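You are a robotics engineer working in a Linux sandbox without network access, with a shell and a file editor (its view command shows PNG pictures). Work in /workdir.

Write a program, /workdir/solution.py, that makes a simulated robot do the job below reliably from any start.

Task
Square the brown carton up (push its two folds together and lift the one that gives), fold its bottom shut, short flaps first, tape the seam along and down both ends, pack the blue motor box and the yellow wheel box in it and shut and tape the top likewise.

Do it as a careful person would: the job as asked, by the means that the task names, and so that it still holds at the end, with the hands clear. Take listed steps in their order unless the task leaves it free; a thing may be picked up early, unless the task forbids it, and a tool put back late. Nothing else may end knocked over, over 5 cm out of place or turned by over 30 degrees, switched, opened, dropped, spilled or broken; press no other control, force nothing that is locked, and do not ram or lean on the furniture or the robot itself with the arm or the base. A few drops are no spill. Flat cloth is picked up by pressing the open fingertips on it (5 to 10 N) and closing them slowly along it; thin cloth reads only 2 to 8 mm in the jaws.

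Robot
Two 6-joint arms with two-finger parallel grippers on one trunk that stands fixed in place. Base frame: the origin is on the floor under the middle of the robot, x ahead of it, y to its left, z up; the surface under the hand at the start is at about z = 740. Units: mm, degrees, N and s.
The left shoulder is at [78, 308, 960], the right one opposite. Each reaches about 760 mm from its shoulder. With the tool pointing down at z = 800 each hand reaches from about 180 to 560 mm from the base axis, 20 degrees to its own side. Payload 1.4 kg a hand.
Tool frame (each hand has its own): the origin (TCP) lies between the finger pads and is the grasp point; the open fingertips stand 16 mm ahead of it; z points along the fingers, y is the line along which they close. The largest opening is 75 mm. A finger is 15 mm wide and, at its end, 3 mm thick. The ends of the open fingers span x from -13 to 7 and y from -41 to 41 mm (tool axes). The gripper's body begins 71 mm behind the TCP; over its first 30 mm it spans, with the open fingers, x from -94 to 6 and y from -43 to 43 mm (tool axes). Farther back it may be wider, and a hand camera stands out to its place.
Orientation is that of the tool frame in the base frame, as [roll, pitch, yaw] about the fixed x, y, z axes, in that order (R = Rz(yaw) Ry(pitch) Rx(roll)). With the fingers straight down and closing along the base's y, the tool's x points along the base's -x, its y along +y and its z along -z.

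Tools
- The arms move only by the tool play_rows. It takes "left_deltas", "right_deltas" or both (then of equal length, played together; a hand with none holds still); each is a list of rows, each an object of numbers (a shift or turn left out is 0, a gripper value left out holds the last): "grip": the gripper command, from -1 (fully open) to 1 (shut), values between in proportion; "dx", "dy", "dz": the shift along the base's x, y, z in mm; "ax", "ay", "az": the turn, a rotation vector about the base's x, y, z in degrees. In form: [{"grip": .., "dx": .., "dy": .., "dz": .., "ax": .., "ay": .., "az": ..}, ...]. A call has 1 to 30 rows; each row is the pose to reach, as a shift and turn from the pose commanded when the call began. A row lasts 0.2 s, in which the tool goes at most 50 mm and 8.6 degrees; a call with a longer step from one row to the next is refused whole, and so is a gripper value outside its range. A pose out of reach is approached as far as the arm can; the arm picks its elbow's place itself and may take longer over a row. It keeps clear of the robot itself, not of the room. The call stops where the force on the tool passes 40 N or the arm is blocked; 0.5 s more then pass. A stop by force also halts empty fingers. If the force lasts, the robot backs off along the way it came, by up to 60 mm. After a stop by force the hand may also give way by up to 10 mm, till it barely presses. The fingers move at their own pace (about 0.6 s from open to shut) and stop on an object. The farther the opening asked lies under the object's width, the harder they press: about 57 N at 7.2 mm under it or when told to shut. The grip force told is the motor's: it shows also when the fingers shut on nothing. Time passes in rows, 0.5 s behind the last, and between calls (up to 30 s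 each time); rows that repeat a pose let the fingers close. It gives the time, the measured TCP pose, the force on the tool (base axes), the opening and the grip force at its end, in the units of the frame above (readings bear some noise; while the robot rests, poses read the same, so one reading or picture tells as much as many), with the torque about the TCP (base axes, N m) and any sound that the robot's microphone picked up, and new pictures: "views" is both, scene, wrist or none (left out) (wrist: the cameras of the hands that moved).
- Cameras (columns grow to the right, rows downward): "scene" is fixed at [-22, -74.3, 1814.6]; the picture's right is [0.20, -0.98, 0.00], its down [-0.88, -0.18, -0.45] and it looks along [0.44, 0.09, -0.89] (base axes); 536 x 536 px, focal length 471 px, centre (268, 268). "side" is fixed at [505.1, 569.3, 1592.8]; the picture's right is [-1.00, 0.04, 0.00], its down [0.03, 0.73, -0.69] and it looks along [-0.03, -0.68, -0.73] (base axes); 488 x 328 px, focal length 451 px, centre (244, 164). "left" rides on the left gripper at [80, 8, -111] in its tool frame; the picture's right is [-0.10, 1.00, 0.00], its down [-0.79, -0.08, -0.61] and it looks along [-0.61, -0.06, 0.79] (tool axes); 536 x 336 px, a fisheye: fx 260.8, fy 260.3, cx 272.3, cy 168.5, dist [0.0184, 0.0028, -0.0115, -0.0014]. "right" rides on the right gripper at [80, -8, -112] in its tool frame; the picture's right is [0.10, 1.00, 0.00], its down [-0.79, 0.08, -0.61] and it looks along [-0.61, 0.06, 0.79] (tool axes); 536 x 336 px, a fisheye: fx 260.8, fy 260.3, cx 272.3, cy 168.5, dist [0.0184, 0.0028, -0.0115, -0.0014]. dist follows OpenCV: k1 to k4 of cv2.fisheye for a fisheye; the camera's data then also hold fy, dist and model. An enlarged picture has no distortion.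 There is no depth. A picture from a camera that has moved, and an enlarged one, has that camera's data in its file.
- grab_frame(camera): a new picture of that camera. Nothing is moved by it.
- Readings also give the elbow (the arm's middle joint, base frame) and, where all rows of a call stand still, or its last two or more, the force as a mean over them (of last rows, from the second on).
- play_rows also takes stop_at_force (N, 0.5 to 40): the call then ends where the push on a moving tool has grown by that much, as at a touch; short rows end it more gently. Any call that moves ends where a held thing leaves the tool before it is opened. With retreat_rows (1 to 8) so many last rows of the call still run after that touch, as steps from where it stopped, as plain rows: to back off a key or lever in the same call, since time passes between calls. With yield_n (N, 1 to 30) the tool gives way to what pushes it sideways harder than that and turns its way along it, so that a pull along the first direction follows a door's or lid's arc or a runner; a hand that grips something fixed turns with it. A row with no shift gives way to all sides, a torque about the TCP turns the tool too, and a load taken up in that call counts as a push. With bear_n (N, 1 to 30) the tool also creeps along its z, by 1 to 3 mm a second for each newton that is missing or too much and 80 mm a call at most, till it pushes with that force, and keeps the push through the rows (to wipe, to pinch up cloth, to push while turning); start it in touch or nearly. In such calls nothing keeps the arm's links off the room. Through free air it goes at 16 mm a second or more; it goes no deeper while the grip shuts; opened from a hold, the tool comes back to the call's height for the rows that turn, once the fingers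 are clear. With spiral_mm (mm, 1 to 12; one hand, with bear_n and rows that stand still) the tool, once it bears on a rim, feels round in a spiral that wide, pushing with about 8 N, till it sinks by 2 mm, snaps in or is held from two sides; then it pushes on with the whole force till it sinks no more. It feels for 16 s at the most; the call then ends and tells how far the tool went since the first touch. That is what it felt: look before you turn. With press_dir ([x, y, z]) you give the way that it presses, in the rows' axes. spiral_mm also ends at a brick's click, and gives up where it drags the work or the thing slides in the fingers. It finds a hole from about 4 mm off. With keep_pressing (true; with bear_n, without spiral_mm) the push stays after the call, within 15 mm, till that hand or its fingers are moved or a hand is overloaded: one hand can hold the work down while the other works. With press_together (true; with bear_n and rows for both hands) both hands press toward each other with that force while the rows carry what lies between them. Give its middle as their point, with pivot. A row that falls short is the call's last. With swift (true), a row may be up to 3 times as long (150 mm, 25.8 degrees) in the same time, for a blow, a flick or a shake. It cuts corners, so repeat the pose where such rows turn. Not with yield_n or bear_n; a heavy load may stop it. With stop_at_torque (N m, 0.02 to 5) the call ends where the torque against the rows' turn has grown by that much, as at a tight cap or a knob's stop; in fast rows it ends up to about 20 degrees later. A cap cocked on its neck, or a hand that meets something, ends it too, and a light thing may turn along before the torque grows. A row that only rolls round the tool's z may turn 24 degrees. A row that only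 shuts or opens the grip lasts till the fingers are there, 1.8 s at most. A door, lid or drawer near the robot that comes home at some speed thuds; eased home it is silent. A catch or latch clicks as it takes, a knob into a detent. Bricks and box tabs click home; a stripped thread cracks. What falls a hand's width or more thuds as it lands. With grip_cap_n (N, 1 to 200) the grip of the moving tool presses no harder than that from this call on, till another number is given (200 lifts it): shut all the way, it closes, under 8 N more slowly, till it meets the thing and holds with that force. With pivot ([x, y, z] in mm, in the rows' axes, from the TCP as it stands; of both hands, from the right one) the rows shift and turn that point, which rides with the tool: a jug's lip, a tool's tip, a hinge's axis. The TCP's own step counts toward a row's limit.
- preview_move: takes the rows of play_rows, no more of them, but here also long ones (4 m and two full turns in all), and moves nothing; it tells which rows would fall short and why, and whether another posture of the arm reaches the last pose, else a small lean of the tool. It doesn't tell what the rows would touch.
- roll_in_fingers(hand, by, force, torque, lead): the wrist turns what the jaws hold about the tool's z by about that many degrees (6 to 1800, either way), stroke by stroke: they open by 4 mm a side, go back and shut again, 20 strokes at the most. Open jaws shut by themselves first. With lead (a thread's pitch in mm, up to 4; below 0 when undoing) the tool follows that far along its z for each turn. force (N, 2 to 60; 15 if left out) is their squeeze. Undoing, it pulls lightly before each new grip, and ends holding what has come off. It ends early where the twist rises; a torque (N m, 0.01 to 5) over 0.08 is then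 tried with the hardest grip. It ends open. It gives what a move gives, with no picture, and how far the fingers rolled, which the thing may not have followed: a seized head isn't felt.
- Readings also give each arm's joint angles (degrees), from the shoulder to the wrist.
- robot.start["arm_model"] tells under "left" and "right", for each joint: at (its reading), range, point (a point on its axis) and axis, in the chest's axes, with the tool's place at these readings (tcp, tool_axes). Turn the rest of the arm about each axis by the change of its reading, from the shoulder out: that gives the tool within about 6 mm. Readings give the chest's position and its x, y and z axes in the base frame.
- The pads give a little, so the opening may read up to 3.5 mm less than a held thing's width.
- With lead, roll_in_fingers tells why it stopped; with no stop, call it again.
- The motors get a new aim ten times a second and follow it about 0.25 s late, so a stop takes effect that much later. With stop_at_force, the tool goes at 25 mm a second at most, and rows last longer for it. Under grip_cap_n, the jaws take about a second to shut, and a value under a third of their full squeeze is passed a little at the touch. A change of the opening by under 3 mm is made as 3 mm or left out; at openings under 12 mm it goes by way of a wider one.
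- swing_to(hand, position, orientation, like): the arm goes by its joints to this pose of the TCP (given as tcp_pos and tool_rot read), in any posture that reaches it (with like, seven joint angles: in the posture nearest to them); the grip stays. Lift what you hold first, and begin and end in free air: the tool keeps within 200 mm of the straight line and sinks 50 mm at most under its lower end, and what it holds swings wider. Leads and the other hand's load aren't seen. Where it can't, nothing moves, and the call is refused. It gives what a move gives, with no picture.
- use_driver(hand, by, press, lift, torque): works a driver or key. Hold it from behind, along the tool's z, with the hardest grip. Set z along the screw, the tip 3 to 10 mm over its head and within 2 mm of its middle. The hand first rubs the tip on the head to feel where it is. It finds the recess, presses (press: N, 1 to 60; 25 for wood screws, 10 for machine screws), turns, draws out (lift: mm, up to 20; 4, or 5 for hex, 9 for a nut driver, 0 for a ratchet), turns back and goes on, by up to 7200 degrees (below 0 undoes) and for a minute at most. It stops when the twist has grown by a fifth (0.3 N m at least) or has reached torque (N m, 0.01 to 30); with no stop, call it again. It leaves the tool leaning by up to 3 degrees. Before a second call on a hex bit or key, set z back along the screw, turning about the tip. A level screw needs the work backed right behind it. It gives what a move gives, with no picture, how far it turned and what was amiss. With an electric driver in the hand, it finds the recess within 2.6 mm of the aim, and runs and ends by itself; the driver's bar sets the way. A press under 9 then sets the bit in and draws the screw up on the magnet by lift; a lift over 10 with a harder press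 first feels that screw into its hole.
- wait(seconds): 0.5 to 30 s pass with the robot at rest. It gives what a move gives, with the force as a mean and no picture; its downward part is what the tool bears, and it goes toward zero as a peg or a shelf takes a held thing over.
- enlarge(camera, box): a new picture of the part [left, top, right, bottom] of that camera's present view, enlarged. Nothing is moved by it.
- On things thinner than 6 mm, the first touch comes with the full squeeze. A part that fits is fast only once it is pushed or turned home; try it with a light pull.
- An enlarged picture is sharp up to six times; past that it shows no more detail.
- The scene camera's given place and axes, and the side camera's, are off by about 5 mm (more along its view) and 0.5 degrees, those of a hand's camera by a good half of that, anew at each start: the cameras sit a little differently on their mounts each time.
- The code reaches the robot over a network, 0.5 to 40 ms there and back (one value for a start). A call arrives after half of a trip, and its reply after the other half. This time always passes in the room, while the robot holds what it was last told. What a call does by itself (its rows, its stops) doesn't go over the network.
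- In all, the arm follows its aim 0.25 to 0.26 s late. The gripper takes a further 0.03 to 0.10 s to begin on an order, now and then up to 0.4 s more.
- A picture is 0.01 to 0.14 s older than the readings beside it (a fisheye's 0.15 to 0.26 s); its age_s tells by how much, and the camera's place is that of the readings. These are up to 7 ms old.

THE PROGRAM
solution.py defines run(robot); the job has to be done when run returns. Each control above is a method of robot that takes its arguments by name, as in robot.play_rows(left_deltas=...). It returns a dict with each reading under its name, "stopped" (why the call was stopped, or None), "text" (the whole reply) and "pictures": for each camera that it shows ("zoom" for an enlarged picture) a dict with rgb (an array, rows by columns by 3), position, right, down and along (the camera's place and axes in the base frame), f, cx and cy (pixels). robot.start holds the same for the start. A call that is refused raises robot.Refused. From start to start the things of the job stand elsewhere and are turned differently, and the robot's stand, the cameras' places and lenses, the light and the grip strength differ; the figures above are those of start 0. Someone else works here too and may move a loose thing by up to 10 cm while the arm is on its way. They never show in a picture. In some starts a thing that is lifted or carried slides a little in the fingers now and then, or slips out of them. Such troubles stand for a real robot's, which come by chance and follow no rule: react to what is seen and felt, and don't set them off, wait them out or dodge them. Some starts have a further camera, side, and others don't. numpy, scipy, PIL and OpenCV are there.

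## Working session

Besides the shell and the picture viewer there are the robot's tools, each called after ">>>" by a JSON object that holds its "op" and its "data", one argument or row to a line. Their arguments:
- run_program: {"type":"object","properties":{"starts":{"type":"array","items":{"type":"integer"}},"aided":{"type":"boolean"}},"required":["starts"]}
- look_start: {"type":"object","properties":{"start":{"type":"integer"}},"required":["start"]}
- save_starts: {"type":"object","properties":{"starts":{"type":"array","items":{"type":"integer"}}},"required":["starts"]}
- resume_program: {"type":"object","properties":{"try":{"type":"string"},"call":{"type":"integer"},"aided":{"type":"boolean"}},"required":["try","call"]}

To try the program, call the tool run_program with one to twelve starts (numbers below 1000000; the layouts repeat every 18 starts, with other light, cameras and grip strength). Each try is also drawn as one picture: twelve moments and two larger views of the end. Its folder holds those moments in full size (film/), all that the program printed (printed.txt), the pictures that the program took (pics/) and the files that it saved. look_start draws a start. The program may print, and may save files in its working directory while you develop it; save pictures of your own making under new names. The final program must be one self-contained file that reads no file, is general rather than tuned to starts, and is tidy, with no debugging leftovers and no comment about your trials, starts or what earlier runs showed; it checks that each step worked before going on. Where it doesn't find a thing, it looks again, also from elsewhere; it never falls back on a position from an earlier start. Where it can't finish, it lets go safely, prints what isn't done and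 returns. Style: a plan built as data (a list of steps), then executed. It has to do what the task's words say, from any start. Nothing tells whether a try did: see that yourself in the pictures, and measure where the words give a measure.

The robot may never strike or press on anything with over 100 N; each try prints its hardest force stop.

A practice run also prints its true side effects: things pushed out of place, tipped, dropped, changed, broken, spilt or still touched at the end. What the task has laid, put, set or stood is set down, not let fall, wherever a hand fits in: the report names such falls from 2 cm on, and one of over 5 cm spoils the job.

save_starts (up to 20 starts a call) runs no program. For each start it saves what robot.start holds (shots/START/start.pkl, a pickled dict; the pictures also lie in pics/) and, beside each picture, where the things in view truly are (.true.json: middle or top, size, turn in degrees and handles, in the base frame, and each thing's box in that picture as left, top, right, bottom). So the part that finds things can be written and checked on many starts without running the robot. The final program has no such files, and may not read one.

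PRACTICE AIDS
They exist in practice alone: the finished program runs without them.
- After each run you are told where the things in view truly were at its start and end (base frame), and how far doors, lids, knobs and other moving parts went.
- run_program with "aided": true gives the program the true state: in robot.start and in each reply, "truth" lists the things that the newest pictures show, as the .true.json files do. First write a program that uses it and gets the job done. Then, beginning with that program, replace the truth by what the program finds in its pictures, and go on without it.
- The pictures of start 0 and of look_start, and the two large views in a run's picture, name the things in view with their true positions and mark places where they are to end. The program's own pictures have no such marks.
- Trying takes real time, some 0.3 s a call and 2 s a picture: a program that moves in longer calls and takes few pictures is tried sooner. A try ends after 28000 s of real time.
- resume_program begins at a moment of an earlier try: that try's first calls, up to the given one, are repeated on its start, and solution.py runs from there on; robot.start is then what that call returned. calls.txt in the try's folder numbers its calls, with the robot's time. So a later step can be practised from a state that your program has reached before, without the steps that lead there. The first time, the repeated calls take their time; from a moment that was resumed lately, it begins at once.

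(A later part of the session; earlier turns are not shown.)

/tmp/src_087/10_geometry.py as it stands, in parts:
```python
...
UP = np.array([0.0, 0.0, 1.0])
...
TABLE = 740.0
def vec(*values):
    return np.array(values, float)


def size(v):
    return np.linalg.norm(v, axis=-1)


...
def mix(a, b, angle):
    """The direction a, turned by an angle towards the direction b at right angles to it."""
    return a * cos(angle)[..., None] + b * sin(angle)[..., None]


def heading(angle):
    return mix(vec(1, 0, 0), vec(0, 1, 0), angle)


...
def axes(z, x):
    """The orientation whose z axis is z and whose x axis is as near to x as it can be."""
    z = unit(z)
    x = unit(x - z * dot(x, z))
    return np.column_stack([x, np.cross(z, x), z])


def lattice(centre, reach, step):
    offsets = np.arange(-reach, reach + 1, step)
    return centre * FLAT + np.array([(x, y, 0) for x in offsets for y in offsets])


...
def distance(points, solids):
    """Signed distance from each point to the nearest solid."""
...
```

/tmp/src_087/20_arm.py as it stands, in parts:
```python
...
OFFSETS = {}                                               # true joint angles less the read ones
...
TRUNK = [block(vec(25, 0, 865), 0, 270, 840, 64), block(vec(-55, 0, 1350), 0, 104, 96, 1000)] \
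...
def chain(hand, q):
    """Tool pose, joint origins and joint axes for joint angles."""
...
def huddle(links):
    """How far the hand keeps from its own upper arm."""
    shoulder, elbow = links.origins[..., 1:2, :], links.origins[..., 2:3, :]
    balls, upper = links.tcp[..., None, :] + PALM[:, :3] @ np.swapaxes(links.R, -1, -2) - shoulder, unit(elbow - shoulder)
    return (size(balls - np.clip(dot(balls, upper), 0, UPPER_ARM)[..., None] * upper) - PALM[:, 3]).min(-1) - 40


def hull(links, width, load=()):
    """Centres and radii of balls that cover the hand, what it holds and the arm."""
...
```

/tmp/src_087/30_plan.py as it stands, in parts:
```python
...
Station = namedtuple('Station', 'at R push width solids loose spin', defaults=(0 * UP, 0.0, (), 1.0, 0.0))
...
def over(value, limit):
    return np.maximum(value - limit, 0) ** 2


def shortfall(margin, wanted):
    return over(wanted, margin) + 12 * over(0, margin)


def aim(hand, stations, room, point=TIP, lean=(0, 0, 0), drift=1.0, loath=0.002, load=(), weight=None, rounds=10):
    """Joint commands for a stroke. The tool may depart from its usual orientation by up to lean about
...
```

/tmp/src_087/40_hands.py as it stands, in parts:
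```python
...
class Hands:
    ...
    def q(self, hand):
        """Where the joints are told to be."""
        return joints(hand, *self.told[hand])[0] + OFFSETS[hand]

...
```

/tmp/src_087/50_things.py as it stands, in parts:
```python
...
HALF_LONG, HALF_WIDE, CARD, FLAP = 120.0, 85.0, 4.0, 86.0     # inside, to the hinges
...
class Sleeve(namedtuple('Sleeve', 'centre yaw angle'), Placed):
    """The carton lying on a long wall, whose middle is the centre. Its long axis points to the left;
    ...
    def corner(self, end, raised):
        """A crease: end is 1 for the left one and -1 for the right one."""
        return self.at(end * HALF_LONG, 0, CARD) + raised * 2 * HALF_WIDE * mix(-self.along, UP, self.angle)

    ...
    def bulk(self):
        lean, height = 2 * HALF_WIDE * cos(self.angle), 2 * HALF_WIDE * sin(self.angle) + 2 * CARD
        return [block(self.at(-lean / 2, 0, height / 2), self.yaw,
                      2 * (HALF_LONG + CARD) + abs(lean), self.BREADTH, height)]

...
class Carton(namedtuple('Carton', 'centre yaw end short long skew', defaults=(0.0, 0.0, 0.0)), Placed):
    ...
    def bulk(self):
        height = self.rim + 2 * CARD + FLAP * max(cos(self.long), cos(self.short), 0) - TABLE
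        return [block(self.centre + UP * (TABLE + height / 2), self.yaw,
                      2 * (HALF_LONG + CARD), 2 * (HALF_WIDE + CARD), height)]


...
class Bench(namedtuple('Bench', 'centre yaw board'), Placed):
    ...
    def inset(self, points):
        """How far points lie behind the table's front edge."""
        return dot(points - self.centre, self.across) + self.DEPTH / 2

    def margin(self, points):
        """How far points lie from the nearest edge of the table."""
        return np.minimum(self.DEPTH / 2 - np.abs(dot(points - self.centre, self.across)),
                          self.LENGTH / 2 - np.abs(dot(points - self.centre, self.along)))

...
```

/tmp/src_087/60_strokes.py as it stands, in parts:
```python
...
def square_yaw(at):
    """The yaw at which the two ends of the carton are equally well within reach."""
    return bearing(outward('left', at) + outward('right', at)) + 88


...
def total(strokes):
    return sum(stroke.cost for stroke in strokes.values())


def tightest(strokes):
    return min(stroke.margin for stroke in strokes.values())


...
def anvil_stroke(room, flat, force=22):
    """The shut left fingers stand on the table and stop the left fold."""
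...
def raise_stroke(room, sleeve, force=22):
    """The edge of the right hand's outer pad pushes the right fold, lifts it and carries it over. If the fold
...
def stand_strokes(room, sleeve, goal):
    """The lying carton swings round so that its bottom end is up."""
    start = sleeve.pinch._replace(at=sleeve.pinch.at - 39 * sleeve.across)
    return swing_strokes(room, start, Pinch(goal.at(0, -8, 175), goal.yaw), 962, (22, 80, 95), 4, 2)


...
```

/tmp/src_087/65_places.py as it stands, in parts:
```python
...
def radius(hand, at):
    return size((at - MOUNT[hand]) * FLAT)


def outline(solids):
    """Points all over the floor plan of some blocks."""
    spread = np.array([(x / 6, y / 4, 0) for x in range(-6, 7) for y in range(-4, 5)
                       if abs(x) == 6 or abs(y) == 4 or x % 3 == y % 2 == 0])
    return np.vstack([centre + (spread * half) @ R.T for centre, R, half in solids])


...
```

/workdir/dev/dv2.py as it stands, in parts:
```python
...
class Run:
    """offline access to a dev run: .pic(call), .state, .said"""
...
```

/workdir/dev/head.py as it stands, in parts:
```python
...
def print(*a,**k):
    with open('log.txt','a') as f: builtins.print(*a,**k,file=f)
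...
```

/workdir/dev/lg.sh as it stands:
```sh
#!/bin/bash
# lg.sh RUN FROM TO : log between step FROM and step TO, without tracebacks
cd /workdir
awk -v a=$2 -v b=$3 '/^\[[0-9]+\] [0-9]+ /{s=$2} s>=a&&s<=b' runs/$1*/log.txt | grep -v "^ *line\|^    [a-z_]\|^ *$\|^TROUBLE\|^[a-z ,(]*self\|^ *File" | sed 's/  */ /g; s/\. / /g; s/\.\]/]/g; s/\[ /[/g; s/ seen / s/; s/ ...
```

>>> {"op": "run_program", "data": {
  "starts": [137,138],
  "aided": true
}}

```text
start 137: the program ran to its end; ended at 1005 s after 548 calls; force stops 0; side effects: none; picture: runs/088_start137/film.png
truly, at the start (base frame, mm): brown carton middle [285.0, -114.0, 742.0], turned -130.0 degrees; blue motor box middle [506.0, 4.0, 764.0], turned -145.0 degrees; brown carton inside top [251.0, -86.0, 828.0], turned -130.0 degrees; yellow wheel box middle [434.0, 81.0, 760.0], turned -8.0 degrees; brown carton back top flap middle [247.0, -305.0, 752.0], turned to 0.0 degrees (shut 90.0, open 0.0); leaflet middle [498.0, -383.0, 873.0], turned -135.0 degrees; brown carton back wall middle [176.0, -245.0, 752.0], turned to 178.0 degrees (shut 90.0, open 0.0); brown carton front top flap middle [357.0, -175.0, 742.0], turned to 0.0 degrees (shut 90.0, open 0.0); brown carton left top flap middle [376.0, -145.0, 749.0], turned to 0.0 degrees (shut 90.0, open 0.0); brown carton left wall middle [307.0, -88.0, 749.0], turned to 2.0 degrees (shut 90.0, open 0.0); brown carton back bottom flap middle [104.0, -184.0, 752.0], turned to 0.0 degrees (shut 90.0, open 0.0); brown carton front bottom flap middle [213.0, -54.0, 742.0], turned to 0.0 degrees (shut 90.0, open 0.0); brown carton left bottom flap middle [239.0, -30.0, 749.0], turned to 0.0 degrees (shut 90.0, open 0.0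); red tape gun middle [31.0, -442.0, 769.0], turned -47.0 degrees
truly, at the end (base frame, mm): brown carton middle [389.0, -114.0, 876.0], turned -33.0 degrees; blue motor box middle [-129.0, -618.0, 764.0], turned 58.0 degrees; brown carton inside top [436.0, -41.0, 921.0], turned -33.0 degrees; yellow wheel box middle [239.0, -614.0, 760.0], turned -62.0 degrees; brown carton front bottom flap middle [408.0, -85.0, 953.0], turned to 53.2 degrees (shut 90.0, open 0.0); leaflet middle [498.0, -385.0, 873.0], turned -135.0 degrees; brown carton left wall middle [337.0, 24.0, 876.0], turned to 87.7 degrees (shut 90.0, open 0.0); brown carton left bottom flap middle [372.0, -1.0, 923.0], turned to 90.0 degrees (shut 90.0, open 0.0); brown carton right bottom flap middle [506.0, -85.0, 920.0], turned to 93.8 degrees (shut 90.0, open 0.0); brown carton front top flap middle [389.0, -113.0, 783.0], turned to 1.5 degrees (shut 90.0, open 0.0); brown carton back bottom flap middle [470.0, -1.0, 953.0], turned to 53.2 degrees (shut 90.0, open 0.0); brown carton left top flap middle [337.0, 24.0, 787.0], turned to 0.3 degrees (shut 90.0, open 0.0); brown carton right wall middle [541.0, -110.0, 876.0], turned to 87.7 degrees (shut 90.0, open 0.0); brown carton back wall middle [489.0, 28.0, 876.0], turned to 92.3 degrees (shut 90.0, open 0.0); red tape gun middle [31.0, -442.0, 769.0], turned -47.0 degrees; brown carton right top flap middle [541.0, -110.0, 787.0], turned to 0.1 degrees (shut 90.0, open 0.0)
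truly, parts that move: brown carton back top flap turns from 90 (shut) to 0 (open) degrees: 0 at the start, 0 to 2 on the way, 0.6 at the end; brown carton back wall turns from 90 (shut) to 0 (open) degrees: 178 at the start, 45 to 178 on the way, 92.3 at the end; brown carton front top flap turns from 90 (shut) to 0 (open) degrees: 0 at the start, 0 to 1.8 on the way, 1.5 at the end; brown carton left top flap turns from 90 (shut) to 0 (open) degrees: 0 at the start, 0 to 0.4 on the way, 0.3 at the end; brown carton left wall turns from 90 (shut) to 0 (open) degrees: 2 at the start, 2 to 135 on the way, 87.7 at the end; brown carton back bottom flap turns from 90 (shut) to 0 (open) degrees: 0 at the start, -1.2 to 90.3 on the way, 53.2 at the end; brown carton front bottom flap turns from 90 (shut) to 0 (open) degrees: 0 at the start, -0.3 to 90.3 on the way, 53.2 at the end; brown carton left bottom flap turns from 90 (shut) to 0 (open) degrees: 0 at the start, 0 to 148.7 on the way, 90 at the end
[548] end t=1005

start 138: the program ran to its end; ended at 856 s after 439 calls; force stops 0; side effects: none; picture: runs/088_start138/film.png
truly, at the start (base frame, mm): brown carton middle [329.0, -138.0, 742.0], turned -135.0 degrees; blue motor box middle [595.0, 54.0, 764.0], turned -35.0 degrees; brown carton inside top [297.0, -106.0, 828.0], turned -135.0 degrees; yellow wheel box middle [549.0, -30.0, 760.0], turned -58.0 degrees; leaflet middle [480.0, -409.0, 873.0], turned -135.0 degrees; brown carton front top flap middle [395.0, -204.0, 742.0], turned to 0.0 degrees (shut 90.0, open 0.0); brown carton back top flap middle [275.0, -324.0, 752.0], turned to 0.0 degrees (shut 90.0, open 0.0); brown carton left top flap middle [417.0, -177.0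, 749.0], turned to 0.0 degrees (shut 90.0, open 0.0); brown carton back wall middle [209.0, -258.0, 752.0], turned to 178.0 degrees (shut 90.0, open 0.0); brown carton left wall middle [354.0, -113.0, 749.0], turned to 2.0 degrees (shut 90.0, open 0.0); brown carton front bottom flap middle [262.0, -72.0, 742.0], turned to 0.0 degrees (shut 90.0, open 0.0); brown carton left bottom flap middle [290.0, -49.0, 749.0], turned to 0.0 degrees (shut 90.0, open 0.0); brown carton back bottom flap middle [142.0, -192.0, 752.0], turned to 0.0 degrees (shut 90.0, open 0.0); red tape gun middle [41.0, -460.0, 769.0], turned -35.0 degrees
truly, at the end (base frame, mm): brown carton middle [395.0, -88.0, 876.0], turned -37.0 degrees; blue motor box middle [49.0, -726.0, 764.0], turned -60.0 degrees; brown carton inside top [448.0, -19.0, 921.0], turned -37.0 degrees; yellow wheel box middle [222.0, -650.0, 760.0], turned -68.0 degrees; brown carton left wall middle [354.0, 53.0, 876.0], turned to 87.7 degrees (shut 90.0, open 0.0); brown carton left bottom flap middle [387.0, 26.0, 923.0], turned to 90.0 degrees (shut 90.0, open 0.0); leaflet middle [480.0, -409.0, 873.0], turned -135.0 degrees; brown carton back bottom flap middle [485.0, 19.0, 954.0], turned to 51.9 degrees (shut 90.0, open 0.0); brown carton left top flap middle [354.0, 53.0, 787.0], turned to 0.2 degrees (shut 90.0, open 0.0); brown carton front bottom flap middle [416.0, -60.0, 953.0], turned to 53.2 degrees (shut 90.0, open 0.0); brown carton back wall middle [506.0, 46.0, 876.0], turned to 92.3 degrees (shut 90.0, open 0.0); red tape gun middle [41.0, -460.0, 769.0], turned -35.0 degrees; brown carton back top flap middle [505.0, 46.0, 783.0], turned to 0.6 degrees (shut 90.0, open 0.0); brown carton right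 bottom flap middle [514.0, -67.0, 919.0], turned to 95.6 degrees (shut 90.0, open 0.0)
truly, parts that move: brown carton front top flap turns from 90 (shut) to 0 (open) degrees: 0 at the start, 0 to 0.9 on the way, 0.9 at the end; brown carton back top flap turns from 90 (shut) to 0 (open) degrees: 0 at the start, 0 to 1.8 on the way, 0.6 at the end; brown carton left top flap turns from 90 (shut) to 0 (open) degrees: 0 at the start, 0 to 0.3 on the way, 0.2 at the end; brown carton back wall turns from 90 (shut) to 0 (open) degrees: 178 at the start, 45 to 178 on the way, 92.3 at the end; brown carton left wall turns from 90 (shut) to 0 (open) degrees: 2 at the start, 2 to 135 on the way, 87.7 at the end; brown carton front bottom flap turns from 90 (shut) to 0 (open) degrees: 0 at the start, -0.8 to 90.3 on the way, 53.2 at the end; brown carton left bottom flap turns from 90 (shut) to 0 (open) degrees: 0 at the start, -0.7 to 146.1 on the way, 90 at the end; brown carton back bottom flap turns from 90 (shut) to 0 (open) degrees: 0 at the start, 0 to 88.4 on the way, 51.9 at the end
[439] end t=856
```

```bash
cd /workdir; cp /tmp/final_087.py solution.py; bash dev/lg.sh 088_start137 4 9 170 | grep -v "slide \[" | head -90; echo ======; bash dev/lg.sh 088_start138 5 9 170 | head -60
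```

```text
[105] 4 bring the flat carton within reach t=268
 [109] carton [270 -120] 50 [2] s0.73 h0.98 ERR [-11 -5] -0.3 w 2/- T 0/-/0/0 t0 <<<
 [115] still [270 -120] 50 [2] s0.49 h0.99 ERR [-11 -4] -0.2 <<<
 [137] carton [354 -1] 46 [2] s0.90 h0.98 ERR [-9 -6] -0.0 w 2/2 T -/0/0/0 t0 <<<
 [142] still [355 1] 46 [2] s0.65 h0.99 ERR [-7 -3] 0.3 <<<
 [162] carton [408 67] 44 [2] s0.96 h0.98 ERR [-8 -7] -0.1 w 2/2 T -/0/-/0 t <<<
 [187] carton [437 102] 43 [2] s0.98 h0.96 ERR [-10 -8] -0.0 w 2/2 T -/0/-/0 t <<<
 [215] carton [445 119] 55 [2] s0.98 h0.95 ERR [-7 -6] -0.6 w 2/2 T 0/0/-/0 t0 <<<
 [242] carton [466 116] 88 [2] s0.98 h0.94 ERR [-3 -6] -0.3 w 2/2 T 0/-/-/- t0
 [248] still [462 117] 89 [2] s0.85 h0.98 ERR [-7 -5] 0.9 <<<
 [269] carton [461 123] 101 [2] s0.98 h0.93 ERR [-2 -5] -0.3 w 2/- T 0/-/0/- t0
[269] 5 square the carton up t=506
 [273] carton [460 125] 101 [2] s0.98 h0.93 ERR [-2 -3] -0.2 w 2/- T 0/-/0/- t0
 margins {'l': (20, 7), 'r': (14, 7)}
 [285] table |l p[401 264 732] e[-0 -1 0] F[-1 -2 -2] w0 |r p[497 -147 765] e[9 3 11] F[-2 -1 12] w74 
 h 9.2 after 11
 span 382.5
 [298] push |l p[387 263 722] e[-4 32 -19] F[-6 17 2] w0 |r p[494 -82 842] e[38 -42 -11] F[7 -17 0] w75 
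 x1 [452 163] 106 w 2/2 T 0/0/0/0 t12
 [309] over relief 47 |l p[406 346 814] e[-3 0 -6] F[1 1 -3] w0 |r p[437 187 911] e[0 0 0] F[7 8 2] w75 
 x2 [474 224] 104 w 2/2 T 0/0/0/0 t0
 [318] carton [468 224] 104 [2] s0.99 h0.88 ERR [-2 1] 0.1 w 2/- T 0/-/0/- t0
 [322] carton [469 224] 104 [2] s0.99 h0.88 ERR [-1 1] -0.2 w 2/- T 0/-/0/- t0
 margins {'l': (24, 3)}
 [347] carton [474 114] 129 [2] s0.98 h0.93 ERR [-1 -6] -1.0 w 2/- T 0/-/0/- t0
 margins {'l': (19, 3), 'r': (27, 1)}
 [376] carton [456 124] 108 [2] s0.98 h0.93 ERR [-3 -5] 0.5 w 2/- T 0/-/0/- t0
 margins {'l': (23, 5), 'r': (0, 24)}
 [388] table |l p[385 261 738] e[-0 -0 -0] F[-1 0 2] w0 |r p[524 -142 765] e[9 3 11] F[-2 -1 15] w75 
 h 7.5 after 11
 span 382.0
 [401] push |l p[386 259 737] e[-2 31 -16] F[-7 18 9] w0 |r p[506 -79 838] e[43 -43 -10] F[6 -17 5] w75 
 x3 [455 155] 108 w 25/25 T 0/0/0/0 t0
 [412] over relief 0 |l p[378 360 812] e[-3 21 -9] F[-2 10 -3] w0 |r p[446 155 876] e[23 -26 14] F[2 -14 23] w75 
 x4 [482 141] 109 w 135/135 T 0/0/0/0 t0
 [421] carton [472 133] 106 [92] s0.99 h0.89 ERR [1 5] -0.9 w 93/93 T 0/-/0/0 t0
[421] 6 stand it with its bottom up t=754
 margins {'l': (4, 162), 'r': (4, 42)}
 [433] pinched |l p[394 256 830] e[5 5 -1] F[-2 6 -1] w0 |r p[473 -9 836] e[9 -5 1] F[-1 -8 -0] w0 
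 [435] hanging |l p[454 123 961] e[4 4 -2] F[-2 5 0] w0 |r p[441 -154 964] e[3 -3 -2] F[0 -4 1] w0 
 x5 [456 -8] 89 w 81/81 T 0/0/0/0 t87
 [444] carton [451 -15] 88 ['bottom', 0, 0, -12] s0.98 h0.89 ERR [-3 -5] 0.3 w 80/80 T 0/0/0/- t90
[444] 7 fold the short bottom flaps t=809
 flap_strokes
 [467] carton [457 -19] 85 ['bottom', 0, 0, 0] s0.98 h0.89 ERR [-1 -7] -1.7 w 92/92 T 0/0/0/- t90
 margins {'l': (2, 35), 'r': (2, 26)}
 [480] half |l p[433 52 992] e[3 4 1] F[3 0 6] w40 |r p[428 -85 997] e[1 -3 2] F[-4 -5 4] w39 
 [481] short |l p[437 65 899] e[-0 -14 2] F[-11 2 -1] w39 |r p[432 -96 898] e[2 13 3] F[-6 1 -1] w38 
 [489] carton [458 -18] 86 ['bottom', 80, 0, 0] s0.98 h0.92 ERR [-1 -8] 0.2 w 90/90 T 0/0/0/- t90
 short [[25, 95], [40, 95]]
[489] 8 fold the long bottom flaps t=896
 wing_strokes
 margins {'l': (11, 7)}
 [509] carton [455 -17] 143 ['bottom', 80, 0, 0] s0.95 h0.91 ERR [-4 -7] -2.1 w 87/87 T 0/-/0/1 t90 <<<
 margins {'l': (2, 46), 'r': (12, 3)}
 [518] still [483 4] 148 ['bottom', 80, 0, 0] s0.93 h0.85 ERR [-3 -8] 4.0 <<<
 [528] carton [431 -49] 145 ['bottom', 80, 0, 0] s0.91 h0.91 ERR [-3 -4] -2.3 w 87/87 T 0/0/1/- t90
 margins {'l': (9, 15), 'r': (12, 4)}
 [539] long |l p[446 -15 939] e[8 -8 16] F[1 -1 6] w0 |r p[408 -78 942] e[12 10 19] F[1 -1 9] w0 
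 x6 [438 -43] 147 w 87/87 T 0/0/1/0 t90
 [548] carton [432 -49] 144 ['bottom', 90, 53, 0] s0.94 h0.92 ERR [-2 -4] -2.7 w 87/87 T 0/0/1/- t90
 long [[60, 95], [60, 95]]
[548] end t=1005
======
[219] 5 square the carton up t=448
 [223] carton [445 119] 92 [2] s0.98 h0.96 ERR [-2 -2] 0.8 w 2/- T 0/-/0/- t0
 margins {'l': (22, 6), 'r': (23, 4)}
 [235] table |l p[424 261 746] e[12 -4 12] F[-1 1 10] w0 |r p[444 -156 767] e[5 2 5] F[1 0 12] w75 
 h 8.9 after 9
 span 380.9
 [246] push |l p[422 256 747] e[31 27 9] F[1 14 7] w0 |r p[444 -102 842] e[7 -44 -23] F[-0 -15 2] w75 
 x1 [457 128] 90 w 24/24 T 0/0/0/0 t0
 [257] over relief 10 |l p[431 350 819] e[0 4 -1] F[-2 4 0] w0 |r p[447 150 888] e[10 -24 13] F[-4 -12 24] w75 
 x2 [468 105] 91 w 135/135 T 0/0/0/0 t0
 [266] carton [458 113] 93 [92] s0.99 h0.92 ERR [3 3] 1.7 w 93/93 T 0/-/-/0 t0
[266] 6 stand it with its bottom up t=525
 margins {'l': (-8, 277), 'r': (2, 39)}
Could not stand it with its bottom up: the hands cannot reach there.
 [266] now |l p[270 315 1034] e[0 1 -0] F[0 -1 0] w0 |r p[292 -369 1113] e[3 2 -1] F[1 -1 2] w75 
 x3 [465 103] 90 w 93/93 T 0/-/-/0 t0
 [275] carton [459 115] 93 [92] s0.98 h0.91 ERR [4 5] 1.6 w 93/93 T 0/-/-/0 t0
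 margins {'l': (-10, 309), 'r': (2, 39)}
Could not stand it with its bottom up: the hands cannot reach there.
 [275] now |l p[270 316 1035] e[-0 1 1] F[0 0 0] w14 |r p[289 -371 1113] e[0 -0 -1] F[1 0 1] w75 
 x4 [465 103] 90 w 93/93 T 0/-/-/0 t0
 [285] carton [457 118] 91 [92] s0.98 h0.91 ERR [3 7] 0.4 w 93/93 T 0/-/-/0 t0
 couple_strokes
 margins {'l': (9, 16), 'r': (14, 1)}
 [304] carton [456 116] 94 [92] s0.98 h0.92 ERR [2 2] 1.3 w 92/92 T 0/-/-/0 t0
 margins {'l': (-6, 226), 'r': (2, 38)}
Could not stand it with its bottom up: the hands cannot reach there.
 [304] now |l p[270 313 1035] e[0 -0 0] F[-0 0 -1] w0 |r p[288 -368 1112] e[-1 3 -2] F[1 -1 1] w0 
 x5 [465 107] 92 w 92/92 T 0/-/-/0 t0
 [313] carton [457 118] 94 [92] s0.98 h0.92 ERR [2 4] 0.7 w 92/92 T 0/-/-/0 t0
 margins {'l': (-5, 274), 'r': (2, 39)}
 [326] pinched |l p[407 256 829] e[3 3 2] F[-1 4 -0] w0 |r p[421 -17 835] e[-1 -2 -2] F[2 -3 0] w0 
 [328] hanging |l p[441 121 959] e[0 2 -2] F[0 2 -2] w0 |r p[426 -151 963] e[-0 -0 -3] F[2 -2 -2] w0 
 x6 [438 -18] 87 w 81/81 T 0/0/0/0 t87
 [338] carton [433 -17] 89 ['bottom', 0, 0, -12] s0.98 h0.86 ERR [3 -3] -0.1 w 79/79 T 0/0/0/- t90
[338] 7 fold the short bottom flaps t=656
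 flap_strokes
 [356] carton [432 -19] 88 ['bottom', 0, 0, -12] s0.98 h0.86 ERR [2 -4] -1.2 w 79/79 T 0/0/0/- t90
 [369] carton [441 -18] 84 ['bottom', 0, 0, 0] s0.98 h0.87 ERR [1 -1] -1.7 w 92/92 T 0/0/0/- t90
 margins {'l': (2, 26), 'r': (2, 26)}
 [382] half |l p[426 51 996] e[2 3 2] F[-5 4 0] w39 |r p[409 -83 995] e[-2 -3 -0] F[-6 -4 2] w39 
 [383] short |l p[428 62 898] e[-3 -15 2] F[-8 0 -1] w38 |r p[414 -95 896] e[3 13 1] F[-4 2 -0] w39 
 [391] carton [440 -16] 86 ['bottom', 80, 0, 0] s0.98 h0.91 ERR [-1 -1] -0.0 w 89/89 T 0/0/0/- t90
 short [[35, 95], [45, 95]]
[391] 8 fold the long bottom flaps t=760
 wing_strokes
 margins {'l': (12, 6)}
 [397] still [447 -8] 85 ['bottom', 80, 0, 0] s0.94 h0.90 ERR [7 6] -1.0 <<<
 [406] carton [442 -16] 86 ['bottom', 80, 0, 0] s0.98 h0.91 ERR [2 -2] -0.2 w 89/89 T 0/0/0/- t90
 margins {'l': (12, 6)}
 [417] carton [444 -14] 143 ['bottom', 80, 0, 0] s0.98 h0.90 ERR [2 -1] -0.7 w 87/- T 0/-/-/0 t90
 margins {'l': (9, 16), 'r': (12, 3)}
 [430] long |l p[459 19 937] e[5 -8 14] F[-2 0 5] w0 |r p[422 -42 941] e[14 11 17] F[0 -0 8] w0 
 x7 [450 -21] 143 w 87/87 T 0/0/0/0 t90
 [439] carton [445 -13] 142 ['bottom', 90, 53, 0] s0.98 h0.92 ERR [3 1] -1.7 w 87/- T 0/-/-/0 t90
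 long [[65, 95], [85, 95]]
[439] end t=856
```

```bash
cd /workdir; for d in runs/088_* runs/085_* runs/084_*; do echo "$(basename $d | sed 's/_start/ /') $(grep -E '\] (table|over relief|long) ' $d/log.txt | sed -E 's/^ *\[[0-9]+\] //; s/F\[[^]]*\] w[0-9]+//g; s/\. / /g; s/\.\]/]/g' | awk '/^table/{sub(/\|r.*/,"")} /^over/{sub(/\|.*/,"")} /^long/{gsub(/p\[[^]]*\]/,"")} {print}' | tr '\n' ' ' | tr -s ' ')"; done | cut -c1-200; cat > /tmp/t9.py <<'E'
exec(open('/workdir/dev/dv2.py').read())
for d in ['088_start137','088_start138','085_start118','085_start122','085_start119','085_start111','085_start108']:
    s=[s for n,s in Run(d).states if s['step']==4][0]; b=s['bench']; o=s['opening']; OFFSETS.update(s['OFFSETS'])
    room=TRUNK+b.bulk()+s['gun'].bulk(); t=time.time()
    print(d,o.centre[:2],round(o.yaw),'edge',b.margin(o.at(HALF_LONG+14)).round(),'a/r',round(anvil_stroke(room,o).margin),round(raise_stroke(room,o).margin),'gap',distance(outline(o.bulk()),room).min().round(),end=' stand')
    for k in (0,40,80,120):
        at=o.centre-k*o.along; st=stand_strokes(room,Sleeve(at,square_yaw(at) if k else o.yaw,90),s['folding']['bottom']); print(' ',k,round(tightest(st)),round(total(st)),end=',')
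    print(' t',round(time.time()-t),flush=True)
E
python3 /tmp/t9.py; sed -n 275,296p src/50_things.py; sed -n 13,16p src/60_strokes.py
```

```text
088 137 table |l p[401 264 732] e[-0 -1 0] over relief 47 table |l p[385 261 738] e[-0 -0 -0] over relief 0 long |l e[ 8 -8 16] |r e[12 10 19] 
088 138 table |l p[424 261 746] e[12 -4 12] over relief 10 long |l e[ 5 -8 14] |r e[14 11 17] 
085 108 table |l p[486 35 748] e[ 2 -9 14] over relief 11 long |l e[ 8 -8 18] |r e[11 8 16] long |l e[ 3 -9 11] |r e[36 27 35] 
085 110 table |l p[458 69 748] e[ 1 -8 12] over relief 11 long |l e[ 9 -7 16] |r e[13 9 16] long |l e[ 2 -9 8] |r e[35 30 35] 
085 111 table |l p[330 227 752] e[-4 -8 12] over relief 10 long |l e[ 5 -11 18] |r e[15 9 17] long |l e[ 1 -10 11] |r e[35 28 32] 
085 112 table |l p[356 179 750] e[-3 -7 10] over relief 12 long |l e[ 4 -12 23] |r e[13 6 11] 
085 115 table |l p[442 238 750] e[ 0 -7 11] over relief 13 long |l e[ 7 -9 17] |r e[13 9 18] long |l e[ 4 -8 10] |r e[35 29 38] 
085 117 table |l p[370 256 749] e[-1 -7 10] over relief 13 long |l e[ 5 -9 12] |r e[15 10 17] long |l e[ 5 -10 9] |r e[34 33 35] 
085 118 table |l p[425 234 749] e[10 -5 9] table |l p[427 248 749] e[13 -4 10] table |l p[404 249 738] e[-2 1 -3] over relief 22 long |l e[ 6 -7 12] |r e[12 10 18] long |l e[ 2 -8 8] |r e[31 33 38] 
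085 119 table |l p[362 189 751] e[ 7 -7 8] over relief 17 long |l e[11 -7 20] |r e[13 10 20] long |l e[ 5 -7 10] |r e[32 32 39] 
085 121 table |l p[382 221 751] e[-2 -8 11] over relief 12 long |l e[ 6 -11 18] |r e[13 9 17] long |l e[ 4 -8 12] |r e[33 29 35] 
085 122 table |l p[424 239 751] e[21 -4 21] over relief 18 long |l e[10 -9 23] |r e[15 10 20] long |l e[ 7 -9 14] |r e[36 32 41] 
085 125 table |l p[357 209 750] e[-3 -7 9] over relief 9 long |l e[ 7 -11 15] |r e[13 10 16] 
084 100 table |l p[463 276 747] e[18 -1 18] over relief 26 long |l e[ 7 -9 14] |r e[12 10 19] long |l e[ 2 -9 8] |r e[31 33 38] 
084 101 table |l p[386 249 736] e[-0 -0 -0] over relief 19 long |l e[12 -8 21] |r e[14 10 20] long |l e[ 9 -8 13] |r e[32 32 38] 
084 103 table |l p[360 215 750] e[-3 -8 10] over relief 11 long |l e[ 5 -10 14] |r e[13 9 18] long |l e[ 4 -9 9] |r e[30 30 37] 
084 104 table |l p[446 250 750] e[21 -1 23] table |l p[440 239 751] e[21 -4 21] table |l p[448 247 750] e[18 -5 23] over relief 18 long |l e[ 7 -14 23] |r e[16 10 22] 
084 105 table |l p[481 103 747] e[ 1 -7 11] over relief 11 long |l e[ 6 -9 16] |r e[15 8 17] long |l e[ 3 -8 9] |r e[38 28 34] 
084 107 table |l p[356 210 749] e[-2 -6 8] over relief 9 long |l e[ 7 -11 13] |r e[13 9 17] long |l e[ 4 -10 8] |r e[32 30 34] 
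084 91 table |l p[513 -56 748] e[ 9 -14 21] over relief 10 long |l e[12 -6 25] |r e[14 7 16] long |l e[ 8 -8 16] |r e[39 28 33] 
084 93 table |l p[331 243 753] e[-4 -8 13] over relief 12 long |l e[ 6 -11 19] |r e[16 8 18] long |l e[ 4 -9 12] |r e[35 29 33] 
084 94 table |l p[324 180 751] e[-4 -7 11] over relief 14 long |l e[ 5 -13 20] |r e[16 6 16] long |l e[ 2 -12 13] |r e[28 20 22] 
084 95 table |l p[478 102 747] e[ 2 -6 10] over relief 10 long |l e[ 6 -8 14] |r e[14 8 19] long |l e[ 2 -7 9] |r e[35 30 38] 
084 96 table |l p[509 -26 747] e[ 6 -11 17] over relief 10 long |l e[10 -7 23] |r e[17 7 16] long |l e[ 6 -8 13] |r e[41 23 31] 
088_start137 [456. 119.] 103 edge -0.0 a/r 23 7 gap 10.0 stand  0 -5 217,  40 -3 231,  80 -1 183,  120 3 172, t 8
088_start138 [444. 119.] 95 edge 4.0 a/r 23 23 gap 15.0 stand  0 -3 175,  40 4 86,  80 4 75,  120 2 65, t 5
085_start118 [459. 107.] 98 edge 4.0 a/r 23 19 gap 20.0 stand  0 0 139,  40 2 116,  80 2 114,  120 0 99, t 5
085_start122 [453.  98.] 101 edge 14.0 a/r 23 11 gap 33.0 stand  0 0 232,  40 0 230,  80 0 215,  120 0 233, t 9
085_start119 [351.  47.] 85 edge 3.0 a/r 23 23 gap 10.0 stand  0 -2 180,  40 -3 135,  80 -3 134,  120 -5 172, t 9
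085_start111 [351.  83.] 100 edge 132.0 a/r 29 18 gap 30.0 stand  0 7 71,  40 7 65,  80 6 56,  120 6 50, t 2
085_start108 [ 435. -100.] 71 edge 41.0 a/r 16 18 gap 14.0 stand  0 8 56,  40 9 39,  80 5 48,  120 -4 114, t 3
class Bench(namedtuple('Bench', 'centre yaw board'), Placed):
    """The table, whose long axis points to the left, and what stands round it."""
    LENGTH, DEPTH = 1200.0, 600.0
    # From the table's middle, to the left and back: back wall, left wall, its shelf and brackets, cabinet.
    AROUND = (((-1500, 305, 0), (1500, 500, 2000)), ((630, -1500, 0), (900, 500, 2000)),
              ((515, -320, 1215), (700, 300, 2000)), ((580, -310, 1030), (700, 300, 1215)),
              ((-1200, -600, 0), (-790, 300, 2000)))

    def inset(self, points):
        """How far points lie behind the table's front edge."""
        return dot(points - self.centre, self.across) + self.DEPTH / 2

    def margin(self, points):
        """How far points lie from the nearest edge of the table."""
        return np.minimum(self.DEPTH / 2 - np.abs(dot(points - self.centre, self.across)),
                          self.LENGTH / 2 - np.abs(dot(points - self.centre, self.along)))

    def bulk(self):
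        return self.board.bulk() + [block(self.at(*(vec(*low) + high) / 2) - TABLE * UP, self.yaw, *(vec(*high) - low))
                                    for low, high in self.AROUND]


def square_yaw(at):
    """The yaw at which the two ends of the carton are equally well within reach."""
    return bearing(outward('left', at) + outward('right', at)) + 88
```

```bash
cd /workdir; cat > /tmp/t9.py <<'E'
exec(open('/workdir/dev/dv2.py').read())
for d in sys.argv[1:]:
    s=[s for n,s in Run(d).states if s['step']==4][0]; bench=s['bench']; o=s['opening']; OFFSETS.update(s['OFFSETS'])
    room=TRUNK+bench.bulk()+s['gun'].bulk(); t=time.time(); work=s['folding']['bottom'].centre; flat=s['carton']
    print(d,o.centre[:2],round(o.yaw),'work',work[:2])
    for skew in (-40,-32,-24,-16,-8):
        opts=[]
        for centre in lattice(work+vec(0,60,0),180,15):
            sl=flat._replace(centre=centre,yaw=square_yaw(centre)+skew); left,right=sl.corner(1,0),sl.corner(-1,1)
            cost=0.0004*size(centre-work)**2+0.1*over(60,bench.margin(left))+0.05*over(105,bench.inset(centre))+0.01*over(radius('left',left),590)+0.02*over(330,radius('right',right))+0.01*over(390,centre[0])+0.15*shortfall(distance(outline(sl.bulk()),room).min()-8,22)+0.02*over(110,distance(right+40*UP,room))
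            opts.append((cost,len(opts),sl))
        R=[]
        for c,k,sl in sorted(opts)[:4]:
            a,r=anvil_stroke(room,sl),raise_stroke(room,sl); R.append((c+a.cost+r.cost,k,c,sl,a,r))
        T,k,c,sl,a,r=min(R)
        print('  ',skew,sl.centre[:2],round(sl.yaw),'T',round(T),'c',round(c),'edge',bench.margin(sl.at(HALF_LONG+14)).round(),'inset',bench.inset(sl.centre).round(),'a/r',round(a.margin),round(r.margin),'gap',distance(outline(sl.bulk()),room).min().round(),'rad',radius('right',sl.corner(-1,1)).round(),flush=True)
E
(python3 /tmp/t9.py 088_start137 085_start118 > /tmp/o1 & python3 /tmp/t9.py 088_start138 085_start122 > /tmp/o2; wait); cat /tmp/o1 /tmp/o2; bash dev/lg.sh 085_start118 5 6 170 | grep -v "slide \[\|still" | head -30;  bash dev/lg.sh 084_start104 5 6 170 | grep -v "slide \[\|still" | head -24
```

```text
088_start137 [456. 119.] 103 work [456. -16.]
   -40 [501.  74.] 55 T 19462 c 16 edge 51.0 inset 178.0 a/r -152 14 gap 28.0 rad 306.0
   -32 [456. 119.] 67 T 7735 c 9 edge 59.0 inset 114.0 a/r -117 17 gap 38.0 rad 321.0
   -24 [426.  89.] 72 T 912 c 38 edge 52.0 inset 114.0 a/r -51 28 gap 20.0 rad 300.0
   -16 [396.  74.] 79 T 172 c 144 edge 28.0 inset 104.0 a/r -1 26 gap 11.0 rad 295.0
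   -8 [441. 119.] 91 T 349 c 307 edge 6.0 inset 103.0 a/r -3 22 gap 6.0 rad 408.0
085_start118 [459. 107.] 98 work [444. -28.]
   -40 [504.  92.] 56 T 6910 c 9 edge 85.0 inset 154.0 a/r -116 10 gap 38.0 rad 321.0
   -32 [459. 107.] 66 T 1449 c 12 edge 63.0 inset 111.0 a/r -66 19 gap 40.0 rad 315.0
   -24 [444.  92.] 73 T 200 c 35 edge 49.0 inset 112.0 a/r -17 26 gap 17.0 rad 319.0
   -16 [504. 122.] 83 T 506 c 45 edge 50.0 inset 132.0 a/r -35 10 gap 17.0 rad 429.0
   -8 [504. 122.] 91 T 128 c 88 edge 36.0 inset 132.0 a/r -3 8 gap 20.0 rad 467.0
088_start138 [444. 119.] 95 work [444. -16.]
   -40 [504.  89.] 56 T 6289 c 9 edge 90.0 inset 169.0 a/r -114 11 gap 32.0 rad 318.0
   -32 [459. 119.] 67 T 1844 c 8 edge 69.0 inset 116.0 a/r -75 18 gap 37.0 rad 324.0
   -24 [429.  89.] 72 T 131 c 37 edge 56.0 inset 115.0 a/r -9 30 gap 19.0 rad 303.0
   -16 [489. 149.] 85 T 621 c 54 edge 32.0 inset 117.0 a/r -39 5 gap 25.0 rad 436.0
   -8 [489. 134.] 92 T 129 c 93 edge 31.0 inset 127.0 a/r -2 10 gap 21.0 rad 463.0
085_start122 [453.  98.] 101 work [468. -52.]
   -40 [468. 113.] 58 T 21440 c 24 edge 44.0 inset 126.0 a/r -155 13 gap 51.0 rad 305.0
   -32 [453. 113.] 66 T 7692 c 16 edge 60.0 inset 115.0 a/r -118 20 gap 45.0 rad 314.0
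   -24 [438.  98.] 73 T 1553 c 22 edge 51.0 inset 115.0 a/r -68 28 gap 22.0 rad 318.0
   -16 [453.  98.] 81 T 671 c 38 edge 46.0 inset 126.0 a/r -42 23 gap 17.0 rad 366.0
   -8 [453.  83.] 88 T 120 c 74 edge 45.0 inset 136.0 a/r -3 23 gap 13.0 rad 393.0
[161] 5 square the carton up t=380
 [165] carton [462 92] 101 [2] s0.99 h0.96 ERR [-1 1] 0.6 w 2/- T 0/-/-/- t0
 margins {'l': (23, 3), 'r': (-1, 27)}
 [177] table |l p[425 234 749] e[10 -5 9] F[-1 1 11] w0 |r p[501 -179 764] e[9 2 10] F[-2 -1 13] w74 
 h 9.2 after 9
 STOP stopped in row 9 (left hand): the force on the tool passed its limit at 40 N (the readings are from after the stop); the commanded pose is now the measured one ['st
Could not square the carton up: stopped in row 9 (left hand): the force on the tool passed its limit at 40 N (the readings are from after the stop); the commanded pose is
 [188] now |l p[425 228 752] e[0 0 0] F[-2 0 2] w0 |r p[489 -127 783] e[0 0 0] F[-4 -2 0] w75 
 x1 [463 95] 103 w 2/2 T 0/0/0/0 t0
 [200] carton [459 93] 103 [2] s0.99 h0.96 ERR [-2 1] 1.3 w 2/2 T 0/-/-/- t0
 [204] carton [459 92] 103 [2] s0.99 h0.96 ERR [-1 1] 1.1 w 2/2 T 0/-/-/- t0
 [231] carton [458 107] 99 [2] s0.98 h0.96 ERR [-1 2] 0.7 w 2/- T 0/-/0/- t0
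 [243] table |l p[427 248 749] e[13 -4 10] F[-2 4 14] w0 |r p[484 -167 764] e[10 2 9] F[-4 -2 13] w74 
 h 9.4 after 9
 span 310.7
 [254] push |l p[413 225 750] e[7 6 -1] F[-0 4 5] w0 |r p[451 -70 853] e[-1 0 -1] F[-1 -0 -1] w75 
 x2 [458 105] 101 w 2/2 T 0/0/0/0 t0
 [263] carton [453 102] 101 [2] s0.99 h0.96 ERR [-3 0] 1.2 w 2/2 T 0/-/0/- t0
 [267] carton [453 102] 101 [2] s0.99 h0.96 ERR [-3 0] 1.3 w 2/2 T 0/-/0/- t0
 [278] table |l p[404 249 738] e[-2 1 -3] F[0 1 -0] w0 |r p[491 -170 764] e[10 2 10] F[-4 -2 13] w74 
 h 7.6 after 12
 span 382.8
 [292] push |l p[403 248 737] e[-1 33 -18] F[-5 17 4] w0 |r p[476 -104 834] e[29 -46 -18] F[8 -17 5] w75 
 x3 [449 136] 102 w 22/22 T 0/0/0/0 t0
 [303] over relief 22 |l p[402 340 811] e[-4 15 -11] F[-2 8 -4] w0 |r p[449 144 892] e[18 -23 6] F[-4 -15 12] w75 
 [311] carton [462 118] 101 [92] s0.94 h0.92 ERR [0 9] 1.2 w 93/93 T 0/-/0/0 t0 <<<
[311] 6 stand it with its bottom up t=596
 couple_strokes
 [329] carton [460 123] 97 [92] s0.91 h0.92 ERR [-1 7] 0.5 w 93/93 T 0/-/0/0 t0
 margins {'l': (-5, 156), 'r': (2, 47)}
[228] 5 square the carton up t=453
 [232] carton [481 110] 100 [2] s0.99 h0.94 ERR [4 4] 0.9 w 2/- T 0/-/0/- t0
 [244] table |l p[446 250 750] e[21 -1 23] F[-0 -1 9] w0 |r p[513 -162 766] e[10 3 13] F[-6 -1 15] w75 
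 h 8.3 after 8
 span 316.8
 [254] push |l p[439 231 750] e[26 14 14] F[0 7 9] w0 |r p[476 -70 855] e[-1 0 -0] F[-1 -1 -1] w75 
 x1 [487 101] 101 w 2/2 T 0/0/0/0 t0
 [263] carton [479 102] 101 [2] s0.99 h0.94 ERR [5 4] 0.4 w 2/- T 0/-/0/- t0
 [267] carton [478 101] 101 [2] s0.98 h0.94 ERR [4 3] 0.4 w 2/- T 0/-/0/- t0
 margins {'l': (21, 6), 'r': (-1, 28)}
 [278] table |l p[440 239 751] e[21 -4 21] F[-5 1 16] w0 |r p[517 -169 767] e[9 3 12] F[-2 -3 15] w74 
 h 8.6 after 8
 STOP stopped in row 11 (left hand): the force on the tool passed its limit at 40 N (the readings are from after the stop); the commanded pose is now the measured one ['s
Could not square the carton up: stopped in row 11 (left hand): the force on the tool passed its limit at 40 N (the readings are from after the stop); the commanded pose i
 [288] now |l p[443 232 755] e[0 0 0] F[-0 1 3] w0 |r p[496 -99 796] e[0 0 0] F[2 0 -0] w75 
 x2 [485 100] 103 w 2/2 T 0/0/0/0 t0
 [300] carton [475 91] 104 [2] s0.99 h0.95 ERR [2 4] 1.1 w 2/- T 0/-/0/- t0
 [304] carton [477 89] 103 [2] s0.99 h0.95 ERR [4 3] 0.3 w 2/- T 0/-/0/- t0
 [331] carton [489 112] 101 [2] s0.99 h0.94 ERR [3 4] 0.6 w 2/- T 0/-/-/- t0
 margins {'l': (6, 14), 'r': (2, 20)}
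 [343] table |l p[448 247 750] e[18 -5 23] F[-0 0 11] w0 |r p[524 -159 766] e[10 3 12] F[-5 -4 17] w74 
 h 8.8 after 7
 span 388.8
 [352] push |l p[448 241 749] e[29 24 13] F[-9 18 21] w0 |r p[517 -118 837] e[31 -47 -16] F[2 -18 4] w75 
```

```bash
cd /workdir; cat > /tmp/t9.py <<'E'
exec(open('/workdir/dev/dv2.py').read())
for d,c,y in (('088_start137',(426,89),72),('085_start122',(438,98),73),('085_start122',(453,98),81)):
    s=[s for n,s in Run(d).states if s['step']==4][0]; bench=s['bench']; OFFSETS.update(s['OFFSETS'])
    room=TRUNK+bench.bulk()+s['gun'].bulk(); sl=Sleeve(vec(*c,0),y,2)
    a=anvil_stroke(room,sl); print(d,a.margin,OFFSETS['left']); print(np.round(a.q[[0,3,4,5,8,10]]))
    for tw in (10,20,30):
      for inc in (35,28):
        al=heading(y+tw); R=axes(mix(-UP,-al,inc),np.cross(UP,al)); force=22
        moves = [(25, 60, 0, 0), (16, 22, 0, 0), (14, 4, 0, 0), (14, 3, 0, 10), (14, 3, 0.4 * force, 12),*3 * [(14, 3, 0.75 * force, 13)], (14, 3, 2, 8), (35, 12, 0, 0), (100, 70, 0, 0)]
        a=aim('left', [Station(sl.at(HALF_LONG + gap, 0, rise), R, -push * sl.along - down * UP) for gap, rise, push, down in moves], room, vec(2, 0, 14), lean=(0, 45, 20), drift=0, rounds=6)
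        print('  tw',tw,inc,round(a.margin),round(a.cost),np.round(a.q[[3,5]]).tolist())
E
python3 /tmp/t9.py; grep -n "^def axes" -A6 src/10_geometry.py
```

```text
088_start137 -52.169677734375 [0.8 0.5 0.2 1.2 0.9 0.8]
[[ -5.  27. 128. -16.  49. -13.]
 [ -3.  40. 131. -27.  54. -12.]
 [ -3.  40. 132. -24.  49. -10.]
 [ -2.  40. 132. -21.  44.  -8.]
 [ -3.  39. 131. -27.  52. -11.]
 [-16.  32. 116.   0.  43. -24.]]
  tw 10 35 -24 262 [[-1.0, 39.0, 137.0, -37.0, 61.0, -1.0], [0.0, 39.0, 138.0, -32.0, 52.0, 2.0]]
  tw 10 28 -9 67 [[2.0, 36.0, 138.0, -34.0, 68.0, -4.0], [3.0, 37.0, 139.0, -30.0, 58.0, -0.0]]
  tw 20 35 -3 49 [[1.0, 38.0, 140.0, -41.0, 70.0, 7.0], [3.0, 38.0, 141.0, -36.0, 59.0, 11.0]]
  tw 20 28 3 16 [[4.0, 35.0, 138.0, -33.0, 75.0, 3.0], [6.0, 36.0, 139.0, -29.0, 65.0, 7.0]]
  tw 30 35 2 18 [[2.0, 40.0, 144.0, -50.0, 79.0, 35.0], [4.0, 41.0, 145.0, -46.0, 68.0, 37.0]]
  tw 30 28 11 10 [[7.0, 35.0, 140.0, -36.0, 84.0, 12.0], [9.0, 35.0, 141.0, -32.0, 73.0, 16.0]]
085_start122 -68.88348388671875 [ 0.5  0.5 -0.2  2.9  1.8 -4.4]
[[ -6.  29. 126. -15.  49. -13.]
 [ -5.  41. 129. -25.  53. -12.]
 [ -4.  41. 130. -22.  49. -10.]
 [ -3.  41. 130. -20.  44.  -9.]
 [ -5.  40. 129. -25.  52. -12.]
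 [-17.  33. 113.   2.  43. -24.]]
  tw 10 35 -41 603 [[-3.0, 39.0, 135.0, -35.0, 61.0, -2.0], [-1.0, 40.0, 136.0, -30.0, 51.0, 2.0]]
  tw 10 28 -26 259 [[0.0, 37.0, 135.0, -33.0, 68.0, -5.0], [2.0, 38.0, 137.0, -28.0, 57.0, -1.0]]
  tw 20 35 -18 168 [[0.0, 39.0, 139.0, -42.0, 70.0, 8.0], [2.0, 39.0, 140.0, -38.0, 60.0, 11.0]]
  tw 20 28 -8 65 [[3.0, 37.0, 139.0, -38.0, 77.0, 4.0], [5.0, 37.0, 140.0, -34.0, 66.0, 8.0]]
  tw 30 35 -7 77 [[4.0, 38.0, 142.0, -46.0, 80.0, 16.0], [5.0, 39.0, 143.0, -42.0, 69.0, 20.0]]
  tw 30 28 -2 29 [[6.0, 36.0, 140.0, -38.0, 85.0, 13.0], [8.0, 36.0, 140.0, -34.0, 74.0, 16.0]]
085_start122 -42.5185546875 [ 0.5  0.5 -0.2  2.9  1.8 -4.4]
[[ -6.  26. 132. -24.  55.  -5.]
 [ -4.  39. 134. -33.  59.  -4.]
 [ -3.  40. 135. -31.  54.  -2.]
 [ -2.  40. 135. -30.  50.  -1.]
 [ -4.  39. 134. -34.  57.  -4.]
 [-17.  28. 123.  -9.  47. -16.]]
  tw 10 35 -15 141 [[-1.0, 39.0, 139.0, -41.0, 68.0, 5.0], [0.0, 39.0, 140.0, -38.0, 58.0, 9.0]]
  tw 10 28 -5 45 [[2.0, 36.0, 139.0, -37.0, 74.0, 2.0], [4.0, 37.0, 139.0, -34.0, 63.0, 6.0]]
  tw 20 35 -6 59 [[2.0, 38.0, 141.0, -44.0, 77.0, 13.0], [3.0, 38.0, 142.0, -41.0, 66.0, 17.0]]
  tw 20 28 -1 22 [[5.0, 35.0, 139.0, -36.0, 82.0, 10.0], [6.0, 36.0, 140.0, -33.0, 71.0, 14.0]]
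  tw 30 35 0 20 [[3.0, 40.0, 145.0, -51.0, 87.0, 41.0], [5.0, 40.0, 146.0, -49.0, 76.0, 43.0]]
  tw 30 28 7 12 [[8.0, 35.0, 140.0, -36.0, 91.0, 19.0], [9.0, 35.0, 140.0, -34.0, 80.0, 23.0]]
80:def axes(z, x):
81-    """The orientation whose z axis is z and whose x axis is as near to x as it can be."""
82-    z = unit(z)
83-    x = unit(x - z * dot(x, z))
84-    return np.column_stack([x, np.cross(z, x), z])
85-
86-
```

```bash
cd /workdir; cat > /tmp/t9.py <<'E'
exec(open('/workdir/dev/dv2.py').read())
for d,c,y in (('088_start137',(426,89),72),('085_start122',(438,98),73)):
    s=[s for n,s in Run(d).states if s['step']==4][0]; bench=s['bench']; OFFSETS.update(s['OFFSETS'])
    room=TRUNK+bench.bulk()+s['gun'].bulk(); sl=Sleeve(vec(*c,0),y,2)
    a=anvil_stroke(room,sl); print(bench.centre,bench.yaw)
    for k,q in enumerate(a.q):
        l=chain('left',q); C,r=hull(l,0); D=np.array([distance(C,[x])-r for x in room]); i,j=np.unravel_index(D.argmin(),D.shape)
        print(k,round(D.min()),'solid',i,'ball',j,C[j],'above',(C[:,2]-r-TABLE+24*(r<11)).min().round(),'hud',huddle(l).round())
E
python3 /tmp/t9.py
```

```text
[ 288.8 -305.7    0. ] 44.46832261839006
0 19 solid 9 ball 49 [457.8 335.5 985.3] above 57.0 hud 238.0
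1 35 solid 7 ball 49 [454.4 325.6 948.2] above 19.0 hud 246.0
2 37 solid 7 ball 49 [453.6 323.4 930.4] above 1.0 hud 247.0
3 41 solid 7 ball 49 [448.3 323.1 913.5] above -4.0 hud 244.0
4 48 solid 7 ball 49 [443.8 317.1 903.6] above -2.0 hud 239.0
5 54 solid 7 ball 49 [440.  312.  896.3] above 2.0 hud 227.0
6 54 solid 7 ball 49 [440.  312.  896.3] above 2.0 hud 227.0
7 54 solid 7 ball 49 [440.  312.  896.3] above 2.0 hud 227.0
8 41 solid 7 ball 49 [448.8 321.8 915.1] above -3.0 hud 244.0
9 15 solid 7 ball 49 [461.5 346.6 936.3] above 9.0 hud 250.0
10 -52 solid 7 ball 49 [485.  418.3 987.1] above 67.0 hud 258.0
[ 287.5 -310.3    0. ] 44.63453001773759
0 8 solid 7 ball 49 [465.6 345.3 985.1] above 57.0 hud 246.0
1 17 solid 7 ball 49 [462.4 335.4 948. ] above 19.0 hud 250.0
2 19 solid 7 ball 49 [461.7 333.1 930.2] above 1.0 hud 251.0
3 23 solid 7 ball 49 [456.2 332.7 912.9] above -5.0 hud 249.0
4 31 solid 7 ball 49 [451.9 326.4 902.8] above -3.0 hud 245.0
5 37 solid 7 ball 49 [448.1 321.  895.3] above 1.0 hud 233.0
6 37 solid 7 ball 49 [448.1 321.  895.3] above 1.0 hud 233.0
7 37 solid 7 ball 49 [448.1 321.  895.3] above 1.0 hud 233.0
8 24 solid 7 ball 49 [456.8 331.4 914.6] above -3.0 hud 249.0
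9 -3 solid 7 ball 49 [469.1 356.4 936.2] above 9.0 hud 254.0
10 -69 solid 7 ball 49 [491.2 428.3 987.1] above 67.0 hud 261.0
```

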